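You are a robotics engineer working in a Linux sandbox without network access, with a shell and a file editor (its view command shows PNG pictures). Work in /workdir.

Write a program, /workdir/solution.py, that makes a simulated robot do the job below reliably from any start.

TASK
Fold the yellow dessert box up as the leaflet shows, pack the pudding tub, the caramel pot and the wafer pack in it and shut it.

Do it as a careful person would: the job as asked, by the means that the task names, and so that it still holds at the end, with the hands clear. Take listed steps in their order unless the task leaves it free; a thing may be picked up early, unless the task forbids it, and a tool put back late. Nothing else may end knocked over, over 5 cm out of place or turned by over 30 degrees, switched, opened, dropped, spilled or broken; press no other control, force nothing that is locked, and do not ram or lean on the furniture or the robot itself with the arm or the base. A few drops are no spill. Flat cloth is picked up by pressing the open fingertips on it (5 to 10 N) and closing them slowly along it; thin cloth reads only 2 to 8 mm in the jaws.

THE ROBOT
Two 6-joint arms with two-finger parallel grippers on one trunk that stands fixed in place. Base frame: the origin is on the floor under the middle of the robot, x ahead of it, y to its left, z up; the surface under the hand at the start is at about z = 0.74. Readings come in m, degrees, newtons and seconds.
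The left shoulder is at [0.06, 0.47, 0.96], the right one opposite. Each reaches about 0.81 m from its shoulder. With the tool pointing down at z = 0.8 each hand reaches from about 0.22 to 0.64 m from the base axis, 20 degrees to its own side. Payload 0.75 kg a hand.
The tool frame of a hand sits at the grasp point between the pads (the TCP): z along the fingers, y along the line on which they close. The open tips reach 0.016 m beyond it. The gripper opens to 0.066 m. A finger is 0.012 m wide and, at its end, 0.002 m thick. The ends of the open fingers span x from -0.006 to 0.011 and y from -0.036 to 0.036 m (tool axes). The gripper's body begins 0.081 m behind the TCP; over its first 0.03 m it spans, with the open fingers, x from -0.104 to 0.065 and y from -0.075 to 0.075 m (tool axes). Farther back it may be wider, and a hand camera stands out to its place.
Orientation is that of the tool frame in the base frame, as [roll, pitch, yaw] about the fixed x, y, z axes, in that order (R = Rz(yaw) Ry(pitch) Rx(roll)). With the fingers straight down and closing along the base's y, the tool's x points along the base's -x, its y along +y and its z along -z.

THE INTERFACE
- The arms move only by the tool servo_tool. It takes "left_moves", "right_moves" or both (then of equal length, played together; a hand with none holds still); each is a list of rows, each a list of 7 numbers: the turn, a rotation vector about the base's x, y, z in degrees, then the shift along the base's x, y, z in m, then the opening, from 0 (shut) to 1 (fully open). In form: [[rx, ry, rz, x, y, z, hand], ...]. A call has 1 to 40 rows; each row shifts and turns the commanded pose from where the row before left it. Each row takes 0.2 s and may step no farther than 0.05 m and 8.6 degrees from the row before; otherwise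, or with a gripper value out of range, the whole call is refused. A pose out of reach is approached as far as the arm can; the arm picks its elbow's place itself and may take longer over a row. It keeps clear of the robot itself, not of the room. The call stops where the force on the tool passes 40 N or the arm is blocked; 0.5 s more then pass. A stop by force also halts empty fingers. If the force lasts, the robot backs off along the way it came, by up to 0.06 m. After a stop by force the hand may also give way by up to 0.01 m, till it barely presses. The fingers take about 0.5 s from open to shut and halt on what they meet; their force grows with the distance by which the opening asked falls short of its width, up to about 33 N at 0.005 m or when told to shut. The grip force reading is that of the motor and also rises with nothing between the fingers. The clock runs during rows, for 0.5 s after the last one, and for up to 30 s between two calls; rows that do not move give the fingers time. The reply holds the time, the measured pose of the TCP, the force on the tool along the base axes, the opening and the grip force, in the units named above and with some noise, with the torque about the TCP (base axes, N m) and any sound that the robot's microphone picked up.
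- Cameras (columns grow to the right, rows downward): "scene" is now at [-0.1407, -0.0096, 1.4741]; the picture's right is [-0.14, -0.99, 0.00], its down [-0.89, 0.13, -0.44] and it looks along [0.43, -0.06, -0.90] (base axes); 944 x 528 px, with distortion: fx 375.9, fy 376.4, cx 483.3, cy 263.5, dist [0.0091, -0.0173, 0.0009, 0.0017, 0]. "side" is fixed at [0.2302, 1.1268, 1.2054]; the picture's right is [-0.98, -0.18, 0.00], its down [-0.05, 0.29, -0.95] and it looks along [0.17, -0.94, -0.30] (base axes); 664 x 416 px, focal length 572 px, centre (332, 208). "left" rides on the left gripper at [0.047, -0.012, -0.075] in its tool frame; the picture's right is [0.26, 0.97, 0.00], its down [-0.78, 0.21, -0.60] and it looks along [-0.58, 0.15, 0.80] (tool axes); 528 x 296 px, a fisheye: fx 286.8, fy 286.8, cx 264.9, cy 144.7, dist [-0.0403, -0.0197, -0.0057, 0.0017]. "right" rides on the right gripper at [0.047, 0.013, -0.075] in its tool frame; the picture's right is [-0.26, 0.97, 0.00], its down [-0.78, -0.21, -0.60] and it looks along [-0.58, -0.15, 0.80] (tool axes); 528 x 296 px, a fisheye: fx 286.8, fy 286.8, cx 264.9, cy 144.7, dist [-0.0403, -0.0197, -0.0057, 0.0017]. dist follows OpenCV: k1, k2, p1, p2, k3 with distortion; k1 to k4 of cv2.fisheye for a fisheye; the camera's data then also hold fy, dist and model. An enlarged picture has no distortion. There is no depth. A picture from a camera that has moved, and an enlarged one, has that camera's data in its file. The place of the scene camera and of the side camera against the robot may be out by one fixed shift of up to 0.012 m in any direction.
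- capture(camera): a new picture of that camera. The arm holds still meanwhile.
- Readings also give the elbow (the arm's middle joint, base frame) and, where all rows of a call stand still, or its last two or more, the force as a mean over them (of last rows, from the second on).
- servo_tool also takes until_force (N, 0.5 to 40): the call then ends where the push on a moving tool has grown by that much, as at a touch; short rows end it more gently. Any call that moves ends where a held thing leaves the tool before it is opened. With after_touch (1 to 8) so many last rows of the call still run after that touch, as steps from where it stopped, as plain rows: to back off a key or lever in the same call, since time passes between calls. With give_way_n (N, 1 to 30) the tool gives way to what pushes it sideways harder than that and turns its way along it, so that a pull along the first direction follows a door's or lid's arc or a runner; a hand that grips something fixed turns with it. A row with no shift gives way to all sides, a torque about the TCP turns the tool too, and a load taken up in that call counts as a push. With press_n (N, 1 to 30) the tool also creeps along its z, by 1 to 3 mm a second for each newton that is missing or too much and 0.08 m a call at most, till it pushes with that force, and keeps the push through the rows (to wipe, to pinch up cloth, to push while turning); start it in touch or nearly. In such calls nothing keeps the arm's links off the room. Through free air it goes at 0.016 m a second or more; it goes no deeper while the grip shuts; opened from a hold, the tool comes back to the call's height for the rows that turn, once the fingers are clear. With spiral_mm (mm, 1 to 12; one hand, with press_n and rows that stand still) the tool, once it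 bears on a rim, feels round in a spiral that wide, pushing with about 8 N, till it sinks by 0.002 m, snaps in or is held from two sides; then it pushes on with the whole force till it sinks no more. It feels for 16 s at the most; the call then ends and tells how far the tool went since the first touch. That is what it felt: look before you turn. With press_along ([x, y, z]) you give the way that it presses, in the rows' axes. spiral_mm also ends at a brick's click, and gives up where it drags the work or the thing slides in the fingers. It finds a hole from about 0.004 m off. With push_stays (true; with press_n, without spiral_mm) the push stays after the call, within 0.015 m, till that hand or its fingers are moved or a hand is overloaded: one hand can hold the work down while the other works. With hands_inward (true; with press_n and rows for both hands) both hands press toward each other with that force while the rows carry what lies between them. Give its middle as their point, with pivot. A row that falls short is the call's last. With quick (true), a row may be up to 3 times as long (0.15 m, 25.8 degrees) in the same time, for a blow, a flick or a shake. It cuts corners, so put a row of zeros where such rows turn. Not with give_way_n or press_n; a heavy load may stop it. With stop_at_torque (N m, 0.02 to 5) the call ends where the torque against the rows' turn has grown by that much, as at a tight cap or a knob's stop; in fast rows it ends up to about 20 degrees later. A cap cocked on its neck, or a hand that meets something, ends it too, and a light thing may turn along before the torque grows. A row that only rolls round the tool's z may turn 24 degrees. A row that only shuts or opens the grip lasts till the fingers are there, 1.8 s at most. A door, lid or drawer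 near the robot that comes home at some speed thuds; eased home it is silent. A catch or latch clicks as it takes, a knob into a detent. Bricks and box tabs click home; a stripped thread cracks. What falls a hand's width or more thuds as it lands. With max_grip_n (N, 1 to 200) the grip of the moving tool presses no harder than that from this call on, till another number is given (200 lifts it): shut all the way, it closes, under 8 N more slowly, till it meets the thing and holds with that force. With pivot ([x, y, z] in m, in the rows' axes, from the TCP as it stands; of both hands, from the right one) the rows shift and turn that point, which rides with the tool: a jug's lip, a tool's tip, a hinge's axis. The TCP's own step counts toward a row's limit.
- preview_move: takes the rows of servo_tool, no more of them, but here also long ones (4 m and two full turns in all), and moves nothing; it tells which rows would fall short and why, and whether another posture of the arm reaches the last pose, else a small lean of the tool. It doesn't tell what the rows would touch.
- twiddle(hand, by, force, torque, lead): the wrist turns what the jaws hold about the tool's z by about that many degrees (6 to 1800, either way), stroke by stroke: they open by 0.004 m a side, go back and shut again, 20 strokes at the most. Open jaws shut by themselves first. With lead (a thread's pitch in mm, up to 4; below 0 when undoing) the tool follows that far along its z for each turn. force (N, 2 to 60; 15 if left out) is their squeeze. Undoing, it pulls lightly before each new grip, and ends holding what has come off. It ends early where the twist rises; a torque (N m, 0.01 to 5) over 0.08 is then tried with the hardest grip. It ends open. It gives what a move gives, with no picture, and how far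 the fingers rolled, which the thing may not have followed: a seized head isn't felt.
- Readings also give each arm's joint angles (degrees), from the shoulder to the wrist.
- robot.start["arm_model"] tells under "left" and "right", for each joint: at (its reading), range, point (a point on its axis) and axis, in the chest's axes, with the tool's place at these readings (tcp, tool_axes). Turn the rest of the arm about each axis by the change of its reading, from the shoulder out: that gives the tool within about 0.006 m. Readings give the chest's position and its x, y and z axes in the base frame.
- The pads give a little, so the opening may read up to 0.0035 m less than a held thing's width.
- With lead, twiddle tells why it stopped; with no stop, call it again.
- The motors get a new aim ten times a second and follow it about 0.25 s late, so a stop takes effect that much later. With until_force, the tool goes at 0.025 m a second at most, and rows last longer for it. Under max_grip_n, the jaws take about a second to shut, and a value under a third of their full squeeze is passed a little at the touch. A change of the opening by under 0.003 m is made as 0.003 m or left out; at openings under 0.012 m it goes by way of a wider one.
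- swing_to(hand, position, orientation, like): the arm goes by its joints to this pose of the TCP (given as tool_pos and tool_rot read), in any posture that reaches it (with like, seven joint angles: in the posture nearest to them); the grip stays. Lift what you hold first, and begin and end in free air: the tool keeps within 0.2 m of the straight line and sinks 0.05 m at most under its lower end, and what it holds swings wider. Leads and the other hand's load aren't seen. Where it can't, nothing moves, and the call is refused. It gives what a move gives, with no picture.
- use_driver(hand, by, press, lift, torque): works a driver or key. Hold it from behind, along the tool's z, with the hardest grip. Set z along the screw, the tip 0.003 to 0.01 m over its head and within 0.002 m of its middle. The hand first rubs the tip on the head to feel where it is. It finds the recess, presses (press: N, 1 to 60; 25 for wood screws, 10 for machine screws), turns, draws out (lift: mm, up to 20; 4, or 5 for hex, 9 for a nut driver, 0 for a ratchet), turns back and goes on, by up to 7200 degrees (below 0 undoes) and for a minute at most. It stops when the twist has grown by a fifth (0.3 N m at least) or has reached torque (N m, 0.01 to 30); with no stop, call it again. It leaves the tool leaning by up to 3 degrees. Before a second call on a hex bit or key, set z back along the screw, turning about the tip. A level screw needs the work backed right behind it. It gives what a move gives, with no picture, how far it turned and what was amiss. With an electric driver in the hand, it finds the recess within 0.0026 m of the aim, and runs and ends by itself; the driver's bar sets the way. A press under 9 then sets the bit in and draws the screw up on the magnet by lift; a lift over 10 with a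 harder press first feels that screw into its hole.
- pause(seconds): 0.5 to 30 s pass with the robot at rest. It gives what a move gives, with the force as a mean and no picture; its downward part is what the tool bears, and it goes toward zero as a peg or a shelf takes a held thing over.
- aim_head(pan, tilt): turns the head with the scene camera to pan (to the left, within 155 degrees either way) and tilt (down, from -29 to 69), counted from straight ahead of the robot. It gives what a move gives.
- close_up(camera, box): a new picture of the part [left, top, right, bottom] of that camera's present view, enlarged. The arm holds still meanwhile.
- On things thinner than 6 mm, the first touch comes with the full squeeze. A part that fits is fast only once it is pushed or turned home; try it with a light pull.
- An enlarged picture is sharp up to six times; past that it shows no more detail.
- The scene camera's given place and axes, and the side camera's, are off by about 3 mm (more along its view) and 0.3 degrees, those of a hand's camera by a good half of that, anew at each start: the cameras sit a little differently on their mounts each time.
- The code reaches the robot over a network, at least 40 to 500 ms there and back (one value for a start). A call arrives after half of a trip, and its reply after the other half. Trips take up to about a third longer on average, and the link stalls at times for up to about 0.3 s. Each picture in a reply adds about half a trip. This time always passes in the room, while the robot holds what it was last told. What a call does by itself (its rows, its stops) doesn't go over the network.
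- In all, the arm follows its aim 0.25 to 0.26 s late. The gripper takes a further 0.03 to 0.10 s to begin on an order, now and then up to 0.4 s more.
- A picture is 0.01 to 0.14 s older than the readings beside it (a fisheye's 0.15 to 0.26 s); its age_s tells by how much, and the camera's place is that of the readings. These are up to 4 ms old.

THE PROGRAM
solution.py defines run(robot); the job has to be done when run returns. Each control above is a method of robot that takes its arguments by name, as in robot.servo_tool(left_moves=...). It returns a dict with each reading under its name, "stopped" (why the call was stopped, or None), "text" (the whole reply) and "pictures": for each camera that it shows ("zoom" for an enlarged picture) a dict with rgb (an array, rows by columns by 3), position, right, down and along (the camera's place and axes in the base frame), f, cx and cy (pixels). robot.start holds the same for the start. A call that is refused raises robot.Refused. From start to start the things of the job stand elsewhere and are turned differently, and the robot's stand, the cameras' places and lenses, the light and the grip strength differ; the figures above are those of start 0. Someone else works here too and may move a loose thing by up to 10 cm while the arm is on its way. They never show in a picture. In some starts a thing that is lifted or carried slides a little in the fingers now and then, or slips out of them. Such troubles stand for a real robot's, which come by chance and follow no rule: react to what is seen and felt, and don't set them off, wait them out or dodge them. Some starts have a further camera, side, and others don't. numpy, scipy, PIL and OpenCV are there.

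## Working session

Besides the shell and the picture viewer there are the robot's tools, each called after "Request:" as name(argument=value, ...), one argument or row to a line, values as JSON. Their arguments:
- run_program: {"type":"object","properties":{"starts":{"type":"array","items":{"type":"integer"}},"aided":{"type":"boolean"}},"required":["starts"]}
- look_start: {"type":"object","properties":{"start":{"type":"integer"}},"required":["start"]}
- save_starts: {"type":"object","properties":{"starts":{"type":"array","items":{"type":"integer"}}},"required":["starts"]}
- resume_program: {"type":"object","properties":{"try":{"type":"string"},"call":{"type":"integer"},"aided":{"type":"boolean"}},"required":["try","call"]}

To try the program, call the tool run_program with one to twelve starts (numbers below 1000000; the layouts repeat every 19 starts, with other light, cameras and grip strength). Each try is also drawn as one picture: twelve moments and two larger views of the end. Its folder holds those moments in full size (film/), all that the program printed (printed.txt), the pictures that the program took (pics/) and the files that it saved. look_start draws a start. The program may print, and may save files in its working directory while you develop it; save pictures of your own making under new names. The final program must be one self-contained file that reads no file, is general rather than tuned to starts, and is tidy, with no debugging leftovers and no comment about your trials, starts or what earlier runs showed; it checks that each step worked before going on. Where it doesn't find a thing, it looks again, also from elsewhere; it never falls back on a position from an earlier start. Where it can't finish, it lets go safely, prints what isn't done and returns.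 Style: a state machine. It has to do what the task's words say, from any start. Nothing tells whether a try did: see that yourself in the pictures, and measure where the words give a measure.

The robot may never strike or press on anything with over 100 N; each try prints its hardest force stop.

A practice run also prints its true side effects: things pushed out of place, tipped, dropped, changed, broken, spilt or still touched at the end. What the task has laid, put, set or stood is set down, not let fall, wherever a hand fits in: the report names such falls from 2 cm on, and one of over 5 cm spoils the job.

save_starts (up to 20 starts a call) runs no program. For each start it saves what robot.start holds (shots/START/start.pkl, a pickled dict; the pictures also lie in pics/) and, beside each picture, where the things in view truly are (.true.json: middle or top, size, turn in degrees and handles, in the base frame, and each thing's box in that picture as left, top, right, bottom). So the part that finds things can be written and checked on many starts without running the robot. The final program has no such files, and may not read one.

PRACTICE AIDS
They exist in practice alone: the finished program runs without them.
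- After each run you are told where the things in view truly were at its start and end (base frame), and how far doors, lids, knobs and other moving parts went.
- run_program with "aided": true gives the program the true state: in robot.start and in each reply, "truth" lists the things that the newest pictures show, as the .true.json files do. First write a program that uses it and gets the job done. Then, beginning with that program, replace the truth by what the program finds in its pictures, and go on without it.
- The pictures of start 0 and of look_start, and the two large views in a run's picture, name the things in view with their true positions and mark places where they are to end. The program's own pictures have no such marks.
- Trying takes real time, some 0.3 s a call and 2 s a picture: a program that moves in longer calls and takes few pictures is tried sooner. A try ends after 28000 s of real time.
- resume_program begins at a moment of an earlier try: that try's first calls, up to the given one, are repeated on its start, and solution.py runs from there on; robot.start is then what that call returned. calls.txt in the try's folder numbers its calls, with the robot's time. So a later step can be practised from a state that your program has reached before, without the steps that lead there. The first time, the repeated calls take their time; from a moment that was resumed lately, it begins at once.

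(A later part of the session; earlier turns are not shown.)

Request:
run_program(
  starts=[0,5,6,13,15],
  aided=true,
)

```text
start 0: the program ran to its end; ended at 83 s after 41 calls; force stops 0; side effects: none; picture: runs/052_start0/film.png
truly, at the start (base frame, m): yellow dessert box middle [0.397, -0.026, 0.757], turned 180.0 degrees; pudding tub middle [0.434, 0.217, 0.772], turned -55.0 degrees; yellow dessert box inside top [0.397, -0.028, 0.759], turned 180.0 degrees; caramel pot middle [0.306, 0.31, 0.772], turned 4.0 degrees; wafer pack middle [0.524, 0.146, 0.772], turned -74.0 degrees; yellow dessert box back wall middle [0.396, -0.117, 0.757], turned to -0.0 degrees (shut 90.0, open 0.0); yellow dessert box right back ear middle [0.28, -0.115, 0.757], turned to 0.0 degrees (shut 90.0, open 0.0); yellow dessert box inner wall middle [0.398, 0.119, 0.757], turned to 0.0 degrees (shut 90.0, open 0.0); yellow dessert box right side middle [0.281, -0.025, 0.757], turned to 0.0 degrees (shut 90.0, open 0.0); yellow dessert box wall top middle [0.398, 0.092, 0.757], turned to -0.0 degrees (shut 90.0, open 0.0); white prep board middle [0.397, -0.028, 0.748], turned -90.0 degrees; yellow dessert box right lid wing middle [0.29, -0.204, 0.757], turned to 0.0 degrees (shut 90.0, open 0.0); yellow dessert box lid middle [0.395, -0.202, 0.757], turned to 0.0 degrees (shut 90.0, open 0.0); yellow dessert box right front ear middle [0.282, 0.067, 0.757], turned to -0.0 degrees (shut 90.0, open 0.0); yellow dessert box front wall middle [0.397, 0.065, 0.757], turned to -0.0 degrees (shut 90.0, open 0.0); yellow dessert box left back ear middle [0.511, -0.117, 0.757], turned to 0.0 degrees (shut 90.0, open 0.0)
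truly, at the end (base frame, m): yellow dessert box middle [0.397, -0.026, 0.757], turned 180.0 degrees; pudding tub middle [0.464, 0.304, 0.772], turned -55.0 degrees; yellow dessert box inside top [0.397, -0.028, 0.759], turned 180.0 degrees; caramel pot middle [0.306, 0.31, 0.772], turned 4.0 degrees; wafer pack middle [0.524, 0.146, 0.772], turned -74.0 degrees; yellow dessert box lid flap middle [0.394, -0.283, 0.757], turned to 0.0 degrees (shut 90.0, open 0.0); yellow dessert box right lid wing middle [0.29, -0.204, 0.757], turned to 0.0 degrees (shut 90.0, open 0.0); yellow dessert box lid middle [0.395, -0.202, 0.757], turned to 0.0 degrees (shut 90.0, open 0.0); yellow dessert box left lid wing middle [0.5, -0.206, 0.757], turned to 0.0 degrees (shut 90.0, open 0.0); yellow dessert box right back ear middle [0.28, -0.115, 0.757], turned to 0.0 degrees (shut 90.0, open 0.0); yellow dessert box back wall middle [0.396, -0.117, 0.757], turned to -0.0 degrees (shut 90.0, open 0.0); yellow dessert box inner wall middle [0.398, 0.119, 0.757], turned to 0.0 degrees (shut 90.0, open 0.0); yellow dessert box wall top middle [0.398, 0.092, 0.757], turned to 0.0 degrees (shut 90.0, open 0.0); yellow dessert box left back ear middle [0.511, -0.117, 0.757], turned to 0.0 degrees (shut 90.0, open 0.0); yellow dessert box right front ear middle [0.282, 0.067, 0.757], turned to 0.0 degrees (shut 90.0, open 0.0); yellow dessert box front wall middle [0.397, 0.065, 0.757], turned to 0.0 degrees (shut 90.0, open 0.0)
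truly, parts that move: yellow dessert box back wall turns from 90 (shut) to 0 (open) degrees: -0 at the start, -0 to -0 on the way, -0 at the end; yellow dessert box right back ear turns from 90 (shut) to 0 (open) degrees: 0 at the start, 0 to 0 on the way, 0 at the end; yellow dessert box inner wall turns from 90 (shut) to 0 (open) degrees: 0 at the start, 0 to 0 on the way, 0 at the end; yellow dessert box right side turns from 90 (shut) to 0 (open) degrees: 0 at the start, 0 to 0 on the way, 0 at the end; yellow dessert box wall top turns from 90 (shut) to 0 (open) degrees: -0 at the start, -0 to -0 on the way, 0 at the end; yellow dessert box right lid wing turns from 90 (shut) to 0 (open) degrees: 0 at the start, 0 to 0 on the way, 0 at the end; yellow dessert box lid turns from 90 (shut) to 0 (open) degrees: 0 at the start, 0 to 0 on the way, 0 at the end; yellow dessert box right front ear turns from 90 (shut) to 0 (open) degrees: -0 at the start, -0 to -0 on the way, 0 at the end
8 8

start 5: the program ran to its end; ended at 93 s after 41 calls; force stops 0; side effects: none; picture: runs/052_start5/film.png
truly, at the start (base frame, m): yellow dessert box middle [0.395, -0.222, 0.757], turned -180.0 degrees; pudding tub middle [0.412, 0.211, 0.765], turned 1.0 degrees; yellow dessert box inside top [0.395, -0.224, 0.759], turned -180.0 degrees; caramel pot middle [0.408, 0.004, 0.772], turned 91.0 degrees; wafer pack middle [0.351, -0.005, 0.772], turned -97.0 degrees; yellow dessert box inner wall middle [0.394, -0.077, 0.757], turned to 0.0 degrees (shut 90.0, open 0.0); yellow dessert box wall top middle [0.394, -0.104, 0.757], turned to 0.0 degrees (shut 90.0, open 0.0); yellow dessert box front wall middle [0.394, -0.132, 0.757], turned to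 -0.0 degrees (shut 90.0, open 0.0); yellow dessert box right front ear middle [0.279, -0.131, 0.757], turned to -0.0 degrees (shut 90.0, open 0.0); yellow dessert box right side middle [0.279, -0.223, 0.757], turned to 0.0 degrees (shut 90.0, open 0.0); yellow dessert box left front ear middle [0.51, -0.129, 0.757], turned to -0.0 degrees (shut 90.0, open 0.0); white prep board middle [0.395, -0.224, 0.748], turned -90.0 degrees; yellow dessert box right back ear middle [0.28, -0.314, 0.757], turned to 0.0 degrees (shut 90.0, open 0.0); yellow dessert box back wall middle [0.396, -0.313, 0.757], turned to -0.0 degrees (shut 90.0, open 0.0); yellow dessert box left side middle [0.511, -0.221, 0.757], turned to 0.0 degrees (shut 90.0, open 0.0); yellow dessert box right lid wing middle [0.292, -0.402, 0.757], turned to 0.0 degrees (shut 90.0, open 0.0)
truly, at the end (base frame, m): yellow dessert box middle [0.395, -0.222, 0.757], turned -180.0 degrees; pudding tub middle [0.412, 0.211, 0.765], turned 1.0 degrees; yellow dessert box inside top [0.395, -0.224, 0.759], turned -180.0 degrees; caramel pot middle [0.408, 0.004, 0.772], turned 91.0 degrees; wafer pack middle [0.351, -0.005, 0.772], turned -97.0 degrees; yellow dessert box right lid wing middle [0.292, -0.402, 0.757], turned to 0.0 degrees (shut 90.0, open 0.0); yellow dessert box lid flap middle [0.397, -0.48, 0.757], turned to 0.0 degrees (shut 90.0, open 0.0); yellow dessert box lid middle [0.397, -0.399, 0.757], turned to 0.0 degrees (shut 90.0, open 0.0); yellow dessert box right back ear middle [0.28, -0.314, 0.757], turned to 0.0 degrees (shut 90.0, open 0.0); yellow dessert box back wall middle [0.396, -0.313, 0.757], turned to -0.0 degrees (shut 90.0, open 0.0); yellow dessert box left lid wing middle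 [0.502, -0.401, 0.757], turned to 0.0 degrees (shut 90.0, open 0.0); yellow dessert box right side middle [0.279, -0.223, 0.757], turned to 0.0 degrees (shut 90.0, open 0.0); yellow dessert box left back ear middle [0.511, -0.312, 0.757], turned to 0.0 degrees (shut 90.0, open 0.0); white prep board middle [0.395, -0.224, 0.748], turned -90.0 degrees; yellow dessert box left side middle [0.511, -0.221, 0.757], turned to 0.0 degrees (shut 90.0, open 0.0); yellow dessert box right front ear middle [0.279, -0.131, 0.757], turned to -0.0 degrees (shut 90.0, open 0.0)
truly, parts that move: yellow dessert box inner wall turns from 90 (shut) to 0 (open) degrees: 0 at the start, 0 to 0 on the way, 0 at the end; yellow dessert box wall top turns from 90 (shut) to 0 (open) degrees: 0 at the start, 0 to 0 on the way, 0 at the end; yellow dessert box front wall turns from 90 (shut) to 0 (open) degrees: -0 at the start, -0 to -0 on the way, -0 at the end; yellow dessert box right front ear turns from 90 (shut) to 0 (open) degrees: -0 at the start, -0 to -0 on the way, -0 at the end; yellow dessert box right side turns from 90 (shut) to 0 (open) degrees: 0 at the start, 0 to 0 on the way, 0 at the end; yellow dessert box left front ear turns from 90 (shut) to 0 (open) degrees: -0 at the start, -0 to -0 on the way, -0 at the end; yellow dessert box right back ear turns from 90 (shut) to 0 (open) degrees: 0 at the start, 0 to 0 on the way, 0 at the end; yellow dessert box back wall turns from 90 (shut) to 0 (open) degrees: -0 at the start, -0 to -0 on the way, -0 at the end
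8 8

start 6: the program ran to its end; ended at 92 s after 41 calls; force stops 0; side effects: none; picture: runs/052_start6/film.png
truly, at the start (base frame, m): yellow dessert box middle [0.497, -0.063, 0.757], turned -180.0 degrees; pudding tub middle [0.426, 0.154, 0.772], turned -130.0 degrees; yellow dessert box inside top [0.497, -0.064, 0.759], turned -180.0 degrees; caramel pot middle [0.588, 0.296, 0.772], turned 57.0 degrees; wafer pack middle [0.445, 0.28, 0.772], turned -143.0 degrees; yellow dessert box right side middle [0.381, -0.063, 0.757], turned to 0.0 degrees (shut 90.0, open 0.0); yellow dessert box right front ear middle [0.381, 0.029, 0.757], turned to -0.0 degrees (shut 90.0, open 0.0); yellow dessert box right back ear middle [0.382, -0.153, 0.757], turned to 0.0 degrees (shut 90.0, open 0.0); white prep board middle [0.497, -0.064, 0.748], turned -90.0 degrees; yellow dessert box front wall middle [0.496, 0.028, 0.757], turned to -0.0 degrees (shut 90.0, open 0.0); yellow dessert box wall top middle [0.496, 0.056, 0.757], turned to -0.0 degrees (shut 90.0, open 0.0); yellow dessert box back wall middle [0.497, -0.153, 0.757], turned to -0.0 degrees (shut 90.0, open 0.0); yellow dessert box inner wall middle [0.496, 0.083, 0.757], turned to 0.0 degrees (shut 90.0, open 0.0); yellow dessert box right lid wing middle [0.392, -0.242, 0.757], turned to 0.0 degrees (shut 90.0, open 0.0); yellow dessert box lid middle [0.497, -0.239, 0.757], turned to 0.0 degrees (shut 90.0, open 0.0); yellow dessert box left side middle [0.612, -0.062, 0.757], turned to 0.0 degrees (shut 90.0, open 0.0)
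truly, at the end (base frame, m): yellow dessert box middle [0.497, -0.063, 0.757], turned -180.0 degrees; pudding tub middle [0.426, 0.154, 0.772], turned -130.0 degrees; yellow dessert box inside top [0.497, -0.064, 0.759], turned -180.0 degrees; caramel pot middle [0.588, 0.296, 0.772], turned 57.0 degrees; wafer pack middle [0.445, 0.28, 0.772], turned -143.0 degrees; yellow dessert box lid flap middle [0.498, -0.32, 0.757], turned to 0.0 degrees (shut 90.0, open 0.0); yellow dessert box right lid wing middle [0.392, -0.242, 0.757], turned to 0.0 degrees (shut 90.0, open 0.0); yellow dessert box lid middle [0.497, -0.239, 0.757], turned to 0.0 degrees (shut 90.0, open 0.0); yellow dessert box right back ear middle [0.382, -0.153, 0.757], turned to 0.0 degrees (shut 90.0, open 0.0); yellow dessert box back wall middle [0.497, -0.153, 0.757], turned to -0.0 degrees (shut 90.0, open 0.0); yellow dessert box left lid wing middle [0.602, -0.241, 0.757], turned to 0.0 degrees (shut 90.0, open 0.0); yellow dessert box right side middle [0.381, -0.063, 0.757], turned to 0.0 degrees (shut 90.0, open 0.0)
truly, parts that move: yellow dessert box right side turns from 90 (shut) to 0 (open) degrees: 0 at the start, 0 to 0 on the way, 0 at the end; yellow dessert box right front ear turns from 90 (shut) to 0 (open) degrees: -0 at the start, -0 to -0 on the way, -0 at the end; yellow dessert box right back ear turns from 90 (shut) to 0 (open) degrees: 0 at the start, 0 to 0 on the way, 0 at the end; yellow dessert box front wall turns from 90 (shut) to 0 (open) degrees: -0 at the start, -0 to -0 on the way, -0 at the end; yellow dessert box wall top turns from 90 (shut) to 0 (open) degrees: -0 at the start, -0 to -0 on the way, -0 at the end; yellow dessert box back wall turns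 from 90 (shut) to 0 (open) degrees: -0 at the start, -0 to -0 on the way, -0 at the end; yellow dessert box inner wall turns from 90 (shut) to 0 (open) degrees: 0 at the start, 0 to 0 on the way, 0 at the end; yellow dessert box right lid wing turns from 90 (shut) to 0 (open) degrees: 0 at the start, 0 to 0 on the way, 0 at the end
8 8

start 13: the program ran to its end; ended at 88 s after 37 calls; force stops 0; side effects: none; picture: runs/052_start13/film.png
truly, at the start (base frame, m): yellow dessert box middle [0.45, -0.278, 0.757], turned 180.0 degrees; pudding tub middle [0.402, 0.113, 0.772], turned -178.0 degrees; yellow dessert box inside top [0.45, -0.28, 0.759], turned 180.0 degrees; caramel pot middle [0.507, 0.073, 0.772], turned -94.0 degrees; wafer pack middle [0.548, 0.0, 0.772], turned -50.0 degrees; yellow dessert box back wall middle [0.45, -0.369, 0.757], turned to -0.0 degrees (shut 90.0, open 0.0); yellow dessert box right side middle [0.334, -0.278, 0.757], turned to 0.0 degrees (shut 90.0, open 0.0); white prep board middle [0.45, -0.28, 0.748], turned -90.0 degrees; yellow dessert box right back ear middle [0.335, -0.369, 0.757], turned to 0.0 degrees (shut 90.0, open 0.0); yellow dessert box front wall middle [0.45, -0.188, 0.757], turned to -0.0 degrees (shut 90.0, open 0.0); yellow dessert box right front ear middle [0.334, -0.186, 0.757], turned to -0.0 degrees (shut 90.0, open 0.0); yellow dessert box wall top middle [0.45, -0.16, 0.757], turned to -0.0 degrees (shut 90.0, open 0.0); yellow dessert box lid middle [0.45, -0.455, 0.757], turned to 0.0 degrees (shut 90.0, open 0.0); yellow dessert box left side middle [0.566, -0.278, 0.757], turned to 0.0 degrees (shut 90.0, open 0.0); yellow dessert box right lid wing middle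 [0.345, -0.457, 0.757], turned to 0.0 degrees (shut 90.0, open 0.0); yellow dessert box left back ear middle [0.565, -0.369, 0.757], turned to 0.0 degrees (shut 90.0, open 0.0)
truly, at the end (base frame, m): yellow dessert box middle [0.45, -0.278, 0.757], turned 180.0 degrees; pudding tub middle [0.402, 0.113, 0.772], turned -178.0 degrees; yellow dessert box inside top [0.45, -0.28, 0.759], turned 180.0 degrees; caramel pot middle [0.507, 0.073, 0.772], turned -94.0 degrees; wafer pack middle [0.548, 0.0, 0.772], turned -50.0 degrees; yellow dessert box right lid wing middle [0.345, -0.457, 0.757], turned to 0.0 degrees (shut 90.0, open 0.0); yellow dessert box right back ear middle [0.335, -0.369, 0.757], turned to 0.0 degrees (shut 90.0, open 0.0); yellow dessert box lid middle [0.45, -0.455, 0.757], turned to 0.0 degrees (shut 90.0, open 0.0); yellow dessert box back wall middle [0.45, -0.369, 0.757], turned to -0.0 degrees (shut 90.0, open 0.0); yellow dessert box lid flap middle [0.45, -0.536, 0.757], turned to 0.0 degrees (shut 90.0, open 0.0); yellow dessert box right side middle [0.334, -0.278, 0.757], turned to 0.0 degrees (shut 90.0, open 0.0); white prep board middle [0.45, -0.28, 0.748], turned -90.0 degrees; yellow dessert box left lid wing middle [0.555, -0.457, 0.757], turned to 0.0 degrees (shut 90.0, open 0.0); yellow dessert box left back ear middle [0.565, -0.369, 0.757], turned to 0.0 degrees (shut 90.0, open 0.0); yellow dessert box right front ear middle [0.334, -0.186, 0.757], turned to -0.0 degrees (shut 90.0, open 0.0); yellow dessert box front wall middle [0.45, -0.188, 0.757], turned to -0.0 degrees (shut 90.0, open 0.0)
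truly, parts that move: yellow dessert box back wall turns from 90 (shut) to 0 (open) degrees: -0 at the start, -0 to -0 on the way, -0 at the end; yellow dessert box right side turns from 90 (shut) to 0 (open) degrees: 0 at the start, 0 to 0 on the way, 0 at the end; yellow dessert box right back ear turns from 90 (shut) to 0 (open) degrees: 0 at the start, 0 to 0 on the way, 0 at the end; yellow dessert box front wall turns from 90 (shut) to 0 (open) degrees: -0 at the start, -0 to -0 on the way, -0 at the end; yellow dessert box right front ear turns from 90 (shut) to 0 (open) degrees: -0 at the start, -0 to -0 on the way, -0 at the end; yellow dessert box wall top turns from 90 (shut) to 0 (open) degrees: -0 at the start, -0 to -0 on the way, -0 at the end; yellow dessert box lid turns from 90 (shut) to 0 (open) degrees: 0 at the start, 0 to 0 on the way, 0 at the end; yellow dessert box left side turns from 90 (shut) to 0 (open) degrees: 0 at the start, 0 to 0 on the way, 0 at the end
6 8

start 15: the program ran to its end; ended at 92 s after 41 calls; force stops 0; side effects: none; picture: runs/052_start15/film.png
truly, at the start (base frame, m): yellow dessert box middle [0.443, 0.005, 0.757], turned -180.0 degrees; pudding tub middle [0.447, 0.232, 0.772], turned 92.0 degrees; yellow dessert box inside top [0.443, 0.004, 0.759], turned -180.0 degrees; caramel pot middle [0.326, 0.236, 0.772], turned 46.0 degrees; wafer pack middle [0.515, 0.339, 0.772], turned 1.0 degrees; yellow dessert box right side middle [0.327, 0.005, 0.757], turned to 0.0 degrees (shut 90.0, open 0.0); yellow dessert box right back ear middle [0.328, -0.086, 0.757], turned to 0.0 degrees (shut 90.0, open 0.0); yellow dessert box right front ear middle [0.326, 0.097, 0.757], turned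 to -0.0 degrees (shut 90.0, open 0.0); white prep board middle [0.443, 0.004, 0.748], turned -90.0 degrees; yellow dessert box back wall middle [0.443, -0.085, 0.757], turned to -0.0 degrees (shut 90.0, open 0.0); yellow dessert box front wall middle [0.442, 0.096, 0.757], turned to -0.0 degrees (shut 90.0, open 0.0); yellow dessert box wall top middle [0.442, 0.124, 0.757], turned to -0.0 degrees (shut 90.0, open 0.0); yellow dessert box right lid wing middle [0.339, -0.174, 0.757], turned to 0.0 degrees (shut 90.0, open 0.0); yellow dessert box inner wall middle [0.442, 0.151, 0.757], turned to 0.0 degrees (shut 90.0, open 0.0); yellow dessert box lid middle [0.444, -0.171, 0.757], turned to 0.0 degrees (shut 90.0, open 0.0); yellow dessert box left side middle [0.558, 0.006, 0.757], turned to 0.0 degrees (shut 90.0, open 0.0)
truly, at the end (base frame, m): yellow dessert box middle [0.443, 0.005, 0.757], turned -180.0 degrees; pudding tub middle [0.447, 0.232, 0.772], turned 92.0 degrees; yellow dessert box inside top [0.443, 0.004, 0.759], turned -180.0 degrees; caramel pot middle [0.326, 0.236, 0.772], turned 46.0 degrees; wafer pack middle [0.515, 0.339, 0.772], turned 1.0 degrees; yellow dessert box lid flap middle [0.444, -0.252, 0.757], turned to 0.0 degrees (shut 90.0, open 0.0); yellow dessert box right lid wing middle [0.339, -0.174, 0.757], turned to 0.0 degrees (shut 90.0, open 0.0); yellow dessert box lid middle [0.444, -0.171, 0.757], turned to 0.0 degrees (shut 90.0, open 0.0); yellow dessert box inner wall middle [0.442, 0.151, 0.757], turned to 0.0 degrees (shut 90.0, open 0.0); yellow dessert box wall top middle [0.442, 0.124, 0.757], turned to -0.0 degrees (shut 90.0, open 0.0); yellow dessert box right front ear middle [0.326, 0.097, 0.757], turned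 to -0.0 degrees (shut 90.0, open 0.0); yellow dessert box left lid wing middle [0.549, -0.173, 0.757], turned to 0.0 degrees (shut 90.0, open 0.0); yellow dessert box right back ear middle [0.328, -0.086, 0.757], turned to 0.0 degrees (shut 90.0, open 0.0); yellow dessert box front wall middle [0.442, 0.096, 0.757], turned to -0.0 degrees (shut 90.0, open 0.0); yellow dessert box back wall middle [0.443, -0.085, 0.757], turned to -0.0 degrees (shut 90.0, open 0.0)
truly, parts that move: yellow dessert box right side turns from 90 (shut) to 0 (open) degrees: 0 at the start, 0 to 0 on the way, 0 at the end; yellow dessert box right back ear turns from 90 (shut) to 0 (open) degrees: 0 at the start, 0 to 0 on the way, 0 at the end; yellow dessert box right front ear turns from 90 (shut) to 0 (open) degrees: -0 at the start, -0 to -0 on the way, -0 at the end; yellow dessert box back wall turns from 90 (shut) to 0 (open) degrees: -0 at the start, -0 to -0 on the way, -0 at the end; yellow dessert box front wall turns from 90 (shut) to 0 (open) degrees: -0 at the start, -0 to -0 on the way, -0 at the end; yellow dessert box wall top turns from 90 (shut) to 0 (open) degrees: -0 at the start, -0 to -0 on the way, -0 at the end; yellow dessert box right lid wing turns from 90 (shut) to 0 (open) degrees: 0 at the start, 0 to 0 on the way, 0 at the end; yellow dessert box inner wall turns from 90 (shut) to 0 (open) degrees: 0 at the start, 0 to 0 on the way, 0 at the end
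8 8
```

```bash
cd /workdir; ls dev; wc -l dev/core.py dev/model.py dev/vision.py dev/eyes.py dev/act.py
```

```text
act.py
act_v1.py
an10.py
an11.py
an12.py
an13.py
an14.py
an15.py
an16.py
an17.py
an18.py
an19.py
an4.py
an5.py
an9.py
bot.py
core.py
core_v1.py
dbg.py
dbg_v1.py
e1.py
e10.py
e11.py
e12.py
e13.py
e14.py
e15.py
e16.py
e17.py
e18.py
e19.py
e2.py
e20.py
e21.py
e22.py
e23.py
e24.py
e25.py
e26.py
e27.py
e28.py
e29.py
e3.py
e30.py
e31.py
e4.py
e5.py
e6.py
e7.py
e8.py
e9.py
eyes.py
fake.py
go.sh
kin.py
last.sh
lib0.py
mk.sh
model.py
mont.py
rect.py
vis0.py
vision.py
  283 dev/core.py
  105 dev/model.py
  182 dev/vision.py
   31 dev/eyes.py
  348 dev/act.py
  949 total
```

```bash
cd /workdir/dev; cat core.py model.py
```

```text
import copy
import itertools
import re

import cv2
import numpy as np
from scipy.optimize import least_squares
from scipy.spatial.transform import Rotation as Rot

X, Y, Z = np.eye(3)


class Setback(Exception):
    """A step has not gone as planned."""


def unit(v):
    v = np.asarray(v, float)
    return v / np.linalg.norm(v)


def exp_rot(v):
    return cv2.Rodrigues(np.asarray(v, float))[0]


def log_rot(R):
    return Rot.from_matrix(R).as_rotvec()


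def turn(axis, degrees):
    return exp_rot(np.radians(degrees) * unit(axis))


def frame(z, y):
    """Tool axes with the fingers along z that close as nearly along y as can be."""
    z = unit(z)
    y = unit(np.asarray(y, float) - z * np.dot(y, z))
    return np.c_[np.cross(y, z), y, z]


def cross(a, b):
    return a[..., [1, 2, 0]] * b[..., [2, 0, 1]] - a[..., [2, 0, 1]] * b[..., [1, 2, 0]]


JOINTS = [0, 1, 3, 4, 5, 6]
STIFFNESS = np.array([43, 265, 227, 10, 37, 10.4])
FRICTION = np.radians([0.18, 0.65, 0.39, 0.14, 0.1, 0.25])
SAG = np.radians([0, -0.17, -0.16, -0.9, -0.5, 0])
LAG = np.array([0.05, 0, 0, 0.58, 0.08, 0.03])
FULL_GAP = 0.066


class Chain:
    """Kinematics of one arm."""

    def __init__(self, start, hand):
        model, chest = start['arm_model'][hand], np.array(start['chest position'])
        self.home = np.radians(np.array(model['at'])[JOINTS])
        self.limits = np.radians(np.array(model['range'])[JOINTS])
        self.points = np.array(model['point'])[JOINTS] + chest
        self.axes = np.array([unit(model['axis'][i]) for i in JOINTS])
        self.skews = np.array([np.cross(np.eye(3), a) for a in self.axes])
        self.squares = self.skews @ self.skews
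        self.tcp = np.array(model['tcp']) + chest
        self.tool = Rot.from_matrix(np.array(model['tool_axes']).T).as_matrix()

    def links(self, q):
        d = (q - self.home)[:, None, None]
        turns = np.eye(3) + np.sin(d) * self.skews + (1 - np.cos(d)) * self.squares
        R, t, points, axes = np.eye(3), np.zeros(3), np.empty((6, 3)), np.empty((6, 3))
        for i in range(6):
            points[i], axes[i] = R @ self.points[i] + t, R @ self.axes[i]
            R = R @ turns[i]
            t = points[i] - R @ self.points[i]
        return R @ self.tcp + t, R @ self.tool, points, axes

    def pose(self, q):
        return self.links(q)[:2]

    def solve(self, p, R, q, rounds=40):
        """Joint angles for a pose, from the guess q on, and the miss that is left."""
        for _ in range(rounds):
            p1, R1, points, axes = self.links(q)
            e = np.concatenate([p - p1, 0.2 * cv2.Rodrigues(R @ R1.T)[0].ravel()])
            if e @ e < 1e-10:
                break
            J = np.vstack([cross(axes, p1 - points).T, 0.2 * axes.T])
            d = np.linalg.solve(J.T @ J + (1e-6 + 0.02 * (e @ e)) * np.eye(6), J.T @ e)
            q = np.clip(q + d * min(1, 0.3 / (np.abs(d).max() + 1e-12)), *self.limits.T)
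        return q, np.sqrt(e @ e)

    def posture(self, p, R):
        """The joint angles for a pose, with the elbow up and the wrist bent down, and the miss."""
        x, y, _ = p - 0.216 * R[:, 2] - self.points[0]
        q = np.r_[np.arctan2(y, x) * self.axes[0, 2], 0.3, 1.3, 0, 1.3, 0]
        _, unrolled, _, axes = self.links(q)
        between = unrolled.T @ R
        q[5] = np.arctan2(between[1, 0] - between[0, 1], between[0, 0] + between[1, 1]) * (axes[5] @ unrolled[:, 2])
        found = self.solve(p, R, q, 100)
        if found[1] > 1e-4:
            found = min(found, self.solve(p, R, found[0] * [1, 1, 1, 1, 1, -1], 100), key=lambda f: f[1])
        return found

    def slack(self, p, R):
        """How much farther than a pose the arm could reach."""
        return 0.6 - np.linalg.norm(p - 0.216 * R[:, 2] - self.points[1])

    def give(self, q, force):
        """How far the motors' aim has to lead to bear the arm's weight and push with a force."""
        p, R, points, axes = self.links(q)
        centres = np.vstack([(points[1:5] + points[2:6]) / 2, p - 0.12 * R[:, 2]])
        weights = 9.81 * np.array([0.8, 0.32, 0.41, 0.12, 0.6])
        moments = np.array([weights[max(i - 1, 0):] @ (centres[max(i - 1, 0):] - points[i]) for i in range(6)])
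        gravity = (cross(moments, -Z) * axes).sum(1)
        return SAG * gravity + (cross(p + 0.016 * R[:, 2] - points, force) * axes).sum(1) / STIFFNESS


def read_pose(reading, hand):
    return np.array(reading[hand + '_tool_pos']), Rot.from_euler('xyz', reading[hand + '_tool_rot'], degrees=True).as_matrix()


class Arm:
    """What one arm has been told, in true poses, and the rows that tell it more."""

    def __init__(self, start, hand):
        self.name, self.chain = hand, Chain(start, hand)
        self.offset = np.zeros(6)
        view, (p, R) = View(start['pictures'][hand]), read_pose(start, hand)
        self.mount = R.T @ (view.p - p), R.T @ view.R
        self.gap, self.adrift, self.busy = FULL_GAP, False, None
        self.side = np.sign(self.chain.points[0, 1])
        self.restart(self.chain.home)

    def correct(self, errors):
        self.q, self.offset, self.errors = self.q + errors[:6] - self.offset, errors[:6], errors
        self.p, self.R = self.chain.pose(self.q)

    def restart(self, q):
        self.q, self.lead, self.trim, self.force = q, np.zeros(6), np.zeros(6), np.zeros(3)
        self.p, self.R = self.chain.pose(q)
        self.told = self.aim()[:2]

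    def aim(self, haste=0):
        q = self.q - self.offset + self.chain.give(self.q, self.force) + self.lead + self.trim + haste
        return *self.chain.pose(q), self.gap

    def row(self, aim, limit):
        """The step from the last aim to the next, if need be in several equal parts."""
        p, R, gap = aim
        step = np.r_[np.degrees(log_rot(R @ self.told[1].T)), p - self.told[0]]
        self.told = p, R
        return step, int(max(np.linalg.norm(step[:3]) / 8.4, np.linalg.norm(step[3:]) / 0.048) / limit) + 1, gap / FULL_GAP

    def aims(self, way, step=0.03, turn_step=7, roll_step=2):
        states, q = [], self.q
        for point in way:
            p0, R0, f0, g0 = states[-1][1:] if states else (self.p, self.R, self.force, self.gap)
            p1, R1 = np.asarray(point.get('p', p0), float), point.get('R', R0)
            f1, g1 = np.asarray(point.get('force', f0), float), point.get('gap', g0)
            v = log_rot(R1 @ R0.T)
            n = point.get('rows') or int(max(np.linalg.norm(p1 - p0) / point.get('step', step),
                                             np.degrees(np.linalg.norm(v)) / turn_step,
                                             np.linalg.norm(f1 - f0) / 5) - 1e-6) + 1
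            n = max(n, round(np.degrees(abs(self.chain.solve(p1, R1, q)[0][3] - q[3])) / roll_step))
            for t in np.arange(1, n + 1) / n:
                p, R = p0 + (p1 - p0) * t, exp_rot(v * t) @ R0
                q, miss = self.chain.solve(p, R, q)
                states.append((q, p, R, f0 + (f1 - f0) * t, g0 + (g1 - g0) * t))
        out, self.path = [], states
        for state, following in zip(states + states[-1:], states[1:] + states[-1:] * 2):
            haste = LAG * (following[0] - self.q) / 0.4
            self.lead = np.clip(self.lead + 4 * (state[0] - self.q), -FRICTION, FRICTION)
            self.q, self.p, self.R, self.force, self.gap = state
            out.append(self.aim(haste))
        return out


class Rig:
    """Both arms and the cameras."""

    def __init__(self, robot):
        self.robot, self.reading = robot, robot.start
        self.heard = ''
        self.left, self.right = Arm(robot.start, 'left'), Arm(robot.start, 'right')

    def call(self, tool, **arguments):
        reply = getattr(self.robot, tool)(**arguments)
        if 'left_tool_pos' in reply:
            self.reading = reply
        self.heard += ' '.join(re.findall(r'heard: (.*)', reply['text']))
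        return reply

    def joints(self, arm):
        q = np.radians(np.array(self.reading[arm.name + '_joint angles'])[JOINTS])
        return q + arm.offset

    def pose(self, arm):
        return arm.chain.pose(self.joints(arm))

    def gap(self, arm):
        return self.reading[arm.name + '_opening']

    def regain(self, arm):
        """After a call was cut short, make sure again of what the arm has been told."""
        arm.restart(arm.q)
        self.call('swing_to', hand=arm.name, position=arm.told[0].tolist(),
                  orientation=Rot.from_matrix(arm.told[1]).as_euler('xyz', degrees=True).tolist(),
                  like=np.insert(np.degrees(arm.q - arm.offset), 2, 0).tolist())
        arm.adrift = False

    def travel(self, arm, first, height=0.1):
        """Waypoints that lead up, across by the joints and down to just over a waypoint."""
        ends = [dict(p=p + max(BOARD_TOP + height - p[2], 0) * unit(Z - R[:, 2]) / unit(Z - R[:, 2])[2], R=R)
                for p, R in ((arm.p, arm.R), (first['p'], first['R']))]
        q0, q1 = arm.chain.solve(ends[0]['p'], arm.R, arm.q)[0], arm.chain.posture(**ends[1])[0]
        n = int(max(np.degrees(np.abs(q1 - q0)) / [6, 6, 8, 8, 10, 10])) + 1
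        across = [dict(zip('pR', arm.chain.pose(q0 + (q1 - q0) * t)), rows=1) for t in np.arange(1, n + 1) / n]
        across[-1]['gap'] = first.get('gap', arm.gap)
        return [dict(ends[0], force=np.zeros(3)), *across, first]

    def go(self, arm, first, height=0.1, wait=0):
        arm.trim, way = np.zeros(6), self.travel(arm, first, height)
        if arm.adrift:
            self.move(arm, way[0])
            self.regain(arm)
        self.move(arm, *way, quick=True, wait=wait)

    def play(self, aims, wait=0, **options):
        """Send each arm through its aims; the reply is True where a held thing left a hand on the way."""
        count, done, slipped = max(map(len, aims.values())) + wait, 0, False
        while done < count:
            rows, index = {arm: [] for arm in aims}, []
            while len(index) < 36 and done < count:
                steps = {arm: arm.row(a[min(done, len(a) - 1)], 3 if options.get('quick') else 1) for arm, a in aims.items()}
                n = max(parts for _, parts, _ in steps.values())
                for arm, (step, _, opening) in steps.items():
                    rows[arm] += [[*(step / n).tolist(), float(opening)]] * n
                index, done = index + [done] * n, done + 1
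            reply = self.call('servo_tool', **{arm.name + '_moves': r for arm, r in rows.items()}, **options)
            if reply['stopped'] or 'out of reach' in reply['text']:
                for arm in aims:
                    arm.told, arm.adrift = read_pose(self.reading, arm.name), True
                why = reply['stopped'] or 'a pose was out of reach'
                if 'left the tool' not in why:
                    for arm in aims:
                        arm.restart(self.joints(arm))
                        arm.told = read_pose(self.reading, arm.name)
                    raise Setback(why)
                row = re.search(r'row (\d+)', why)
                done, slipped = index[min(int(row[1]), len(index)) - 1 if row else -1], True
        return slipped

    def move(self, arm, *way, step=0.03, turn_step=7, wait=0, **options):
        return self.play({arm: arm.aims(way, step, turn_step, 9 if options.get('quick') else 2)}, wait, **options)

    def settle(self, *arms, within=0.001, tries=3):
        for _ in range(tries):
            rows = {}
            for arm in arms:
                if np.linalg.norm(self.pose(arm)[0] - arm.p) > within:
                    e = arm.q - self.joints(arm)
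                    arm.trim = arm.trim + 0.8 * e
                    arm.lead = arm.lead + 0.6 * (np.clip(arm.lead + 6 * e, -FRICTION, FRICTION) - arm.lead)
                    rows[arm] = [arm.aim()]
            if not rows:
                break
            self.play(rows, wait=1)


def tip(side=0, gap=FULL_GAP):
    """The inner edge of a fingertip in the tool frame; side is +1 or -1, or 0 for the point between them."""
    return np.array([0.0025, side * gap / 2, 0.016])


def at(point, R, local=tip(), **more):
    """The waypoint that puts a point of the tool at a place."""
    return dict(p=np.asarray(point, float) - R @ local, R=R, **more)


def leaning(closing, towards=Z, degrees=0):
    """Fingers down, closing along a level direction, with the wrist leaning over toward another."""
    R = frame(-Z, closing)
    return turn(np.cross(Z, towards), degrees) @ R if degrees else R


BOARD_TOP = 0.756
NEAR, FAR = -1, 1


def mirrored(half):
    return half + [(-u, v) for u, v in reversed(half)]


def blank():
    """The panels of the flat blank in mm: parent, a point of the crease, the way out from it, outline."""
    panels = {
        'base': (None, None, None, mirrored([(91.5, -66.6), (91.5, 66.6)])),
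        'front': ('base', (0, 66.6), (0, 1), mirrored([(94, 66.6), (94, 114.7)])),
        'rim': ('front', (0, 114.7), (0, 1), mirrored([(89, 114.7), (89, 121.4)])),
        'inner': ('rim', (0, 121.4), (0, 1), mirrored([(89, 121.4), (86, 168), (70, 168), (67, 171), (35, 171), (32, 168)])),
        'back': ('base', (0, -66.6), (0, -1), mirrored([(94, -114.7), (94, -66.6)])),
        'lid': ('back', (0, -114.7), (0, -1), mirrored([(87.3, -238), (87.3, -114.7)])),
        'flap': ('lid', (0, -238), (0, -1), mirrored([(70, -277.4), (82, -238)]))}
    for s in NEAR, FAR:
        for name, parent, crease, out, outline in (
                ('side', 'base', (91.5, 0), (1, 0), [(91.5, -63.3), (139.7, -63.3), (139.7, 63.3), (91.5, 63.3)]),
                ('front ear', ('side', s), (116, 63.3), (0, 1),
                 [(95.3, 63.3), (137.7, 63.3), (137.7, 104), (128, 123.5), (95.3, 123.5)]),
                ('back ear', ('side', s), (116, -63.3), (0, -1),
                 [(95.3, -118), (128, -118), (137.7, -98.5), (137.7, -63.3), (95.3, -63.3)]),
                ('wing', 'lid', (87.1, -176), (1, 0),
                 [(87.1, -231.8), (126.6, -215.5), (126.6, -163.5), (119.2, -149), (111.2, -137), (100.2, -126.2),
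                  (93.5, -122.3), (87.1, -121.5)])):
            panels[name, s] = (parent, (s * crease[0], crease[1]), (s * out[0], out[1]), [(s * u, v) for u, v in outline[::s]])
    return panels


PANELS = blank()
NAMES = list(PANELS)


def panel_chart():
    """For each square mm round the blank the number of the panel that lies there, or -1."""
    chart = np.full((640, 320), -1, np.int32)
    for k, name in enumerate(NAMES):
        cv2.fillPoly(chart, [np.int32((np.array(PANELS[name][3]) + (160, 320)) * 16)], k, shift=4)
    return chart


CHART = panel_chart()


def panel_at(uv):
    return CHART[np.clip(uv[..., 1] * 1000 + 320.5, 0, 639).astype(int), np.clip(uv[..., 0] * 1000 + 160.5, 0, 319).astype(int)]


def edge_points(step=5):
    """Points along the edges of all panels: the panel's number, the place on the blank, the way out, and whether it is cut."""
    found = []
    for k, name in enumerate(NAMES):
        corners = np.array(PANELS[name][3], float)
        for a, b in zip(corners, np.roll(corners, -1, 0)):
            length = np.linalg.norm(b - a)
            out = np.cross([*(b - a) / length, 0], Z)
            out *= np.sign(out[:2] @ (a - corners.mean(0)))
            n = int(length / step) * (length > 8)
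            found += [(k, np.r_[a + (b - a) * (2 + (length - 4) * (i + 0.5) / n) / length, 0] / 1000, out) for i in range(n)]
    panel, place, out = map(np.array, zip(*found))
    return panel, place, out, (panel_at(place + 0.002 * out) < 0) & (panel_at(place + 0.006 * out) < 0)


EDGE_PANEL, EDGE_PLACE, EDGE_OUT, EDGE_OPEN = edge_points()


class Box:
    """Where the blank lies and how far its creases are bent, in degrees."""

    def __init__(self, x, y, yaw, bends=None):
        self.x, self.y, self.yaw = x, y, yaw
        self.bends = dict(bends or {})

    def bent(self, bends):
        return Box(self.x, self.y, self.yaw, {**self.bends, **bends})

    def place(self, panel):
        """The turn and shift that take a panel from the flat blank to where it is."""
        parent, crease, out, _ = PANELS[panel]
        if parent is None:
            return turn(Z, self.yaw), np.array([self.x, self.y, BOARD_TOP + 0.0015])
        R, t = self.place(parent)
        fold, crease = turn(np.cross([*out, 0], Z), self.bends.get(panel, 0)), np.array([*crease, 0]) / 1000
        return R @ fold, t + R @ (crease - fold @ crease)

    def on(self, panel, u, v, w=0):
        """The place of a point of a panel, given in mm; w counts from the middle of the card to its inner face."""
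        R, t = self.place(panel)
        return t + R @ np.array([u, v, w]) / 1000

    def at(self, u, v, height=0):
        return self.on('base', u, v, height - 1.5)

    def along(self, u, v, w=0, panel='base'):
        return self.place(panel)[0] @ np.array([u, v, w], float)

    def outline(self):
        """Points on the outline of the upper face of the flat blank, and the way out from each."""
        R, t = self.place('base')
        return (EDGE_PLACE[EDGE_OPEN] + 0.0015 * Z) @ R.T + t, EDGE_OUT[EDGE_OPEN] @ R.T
```

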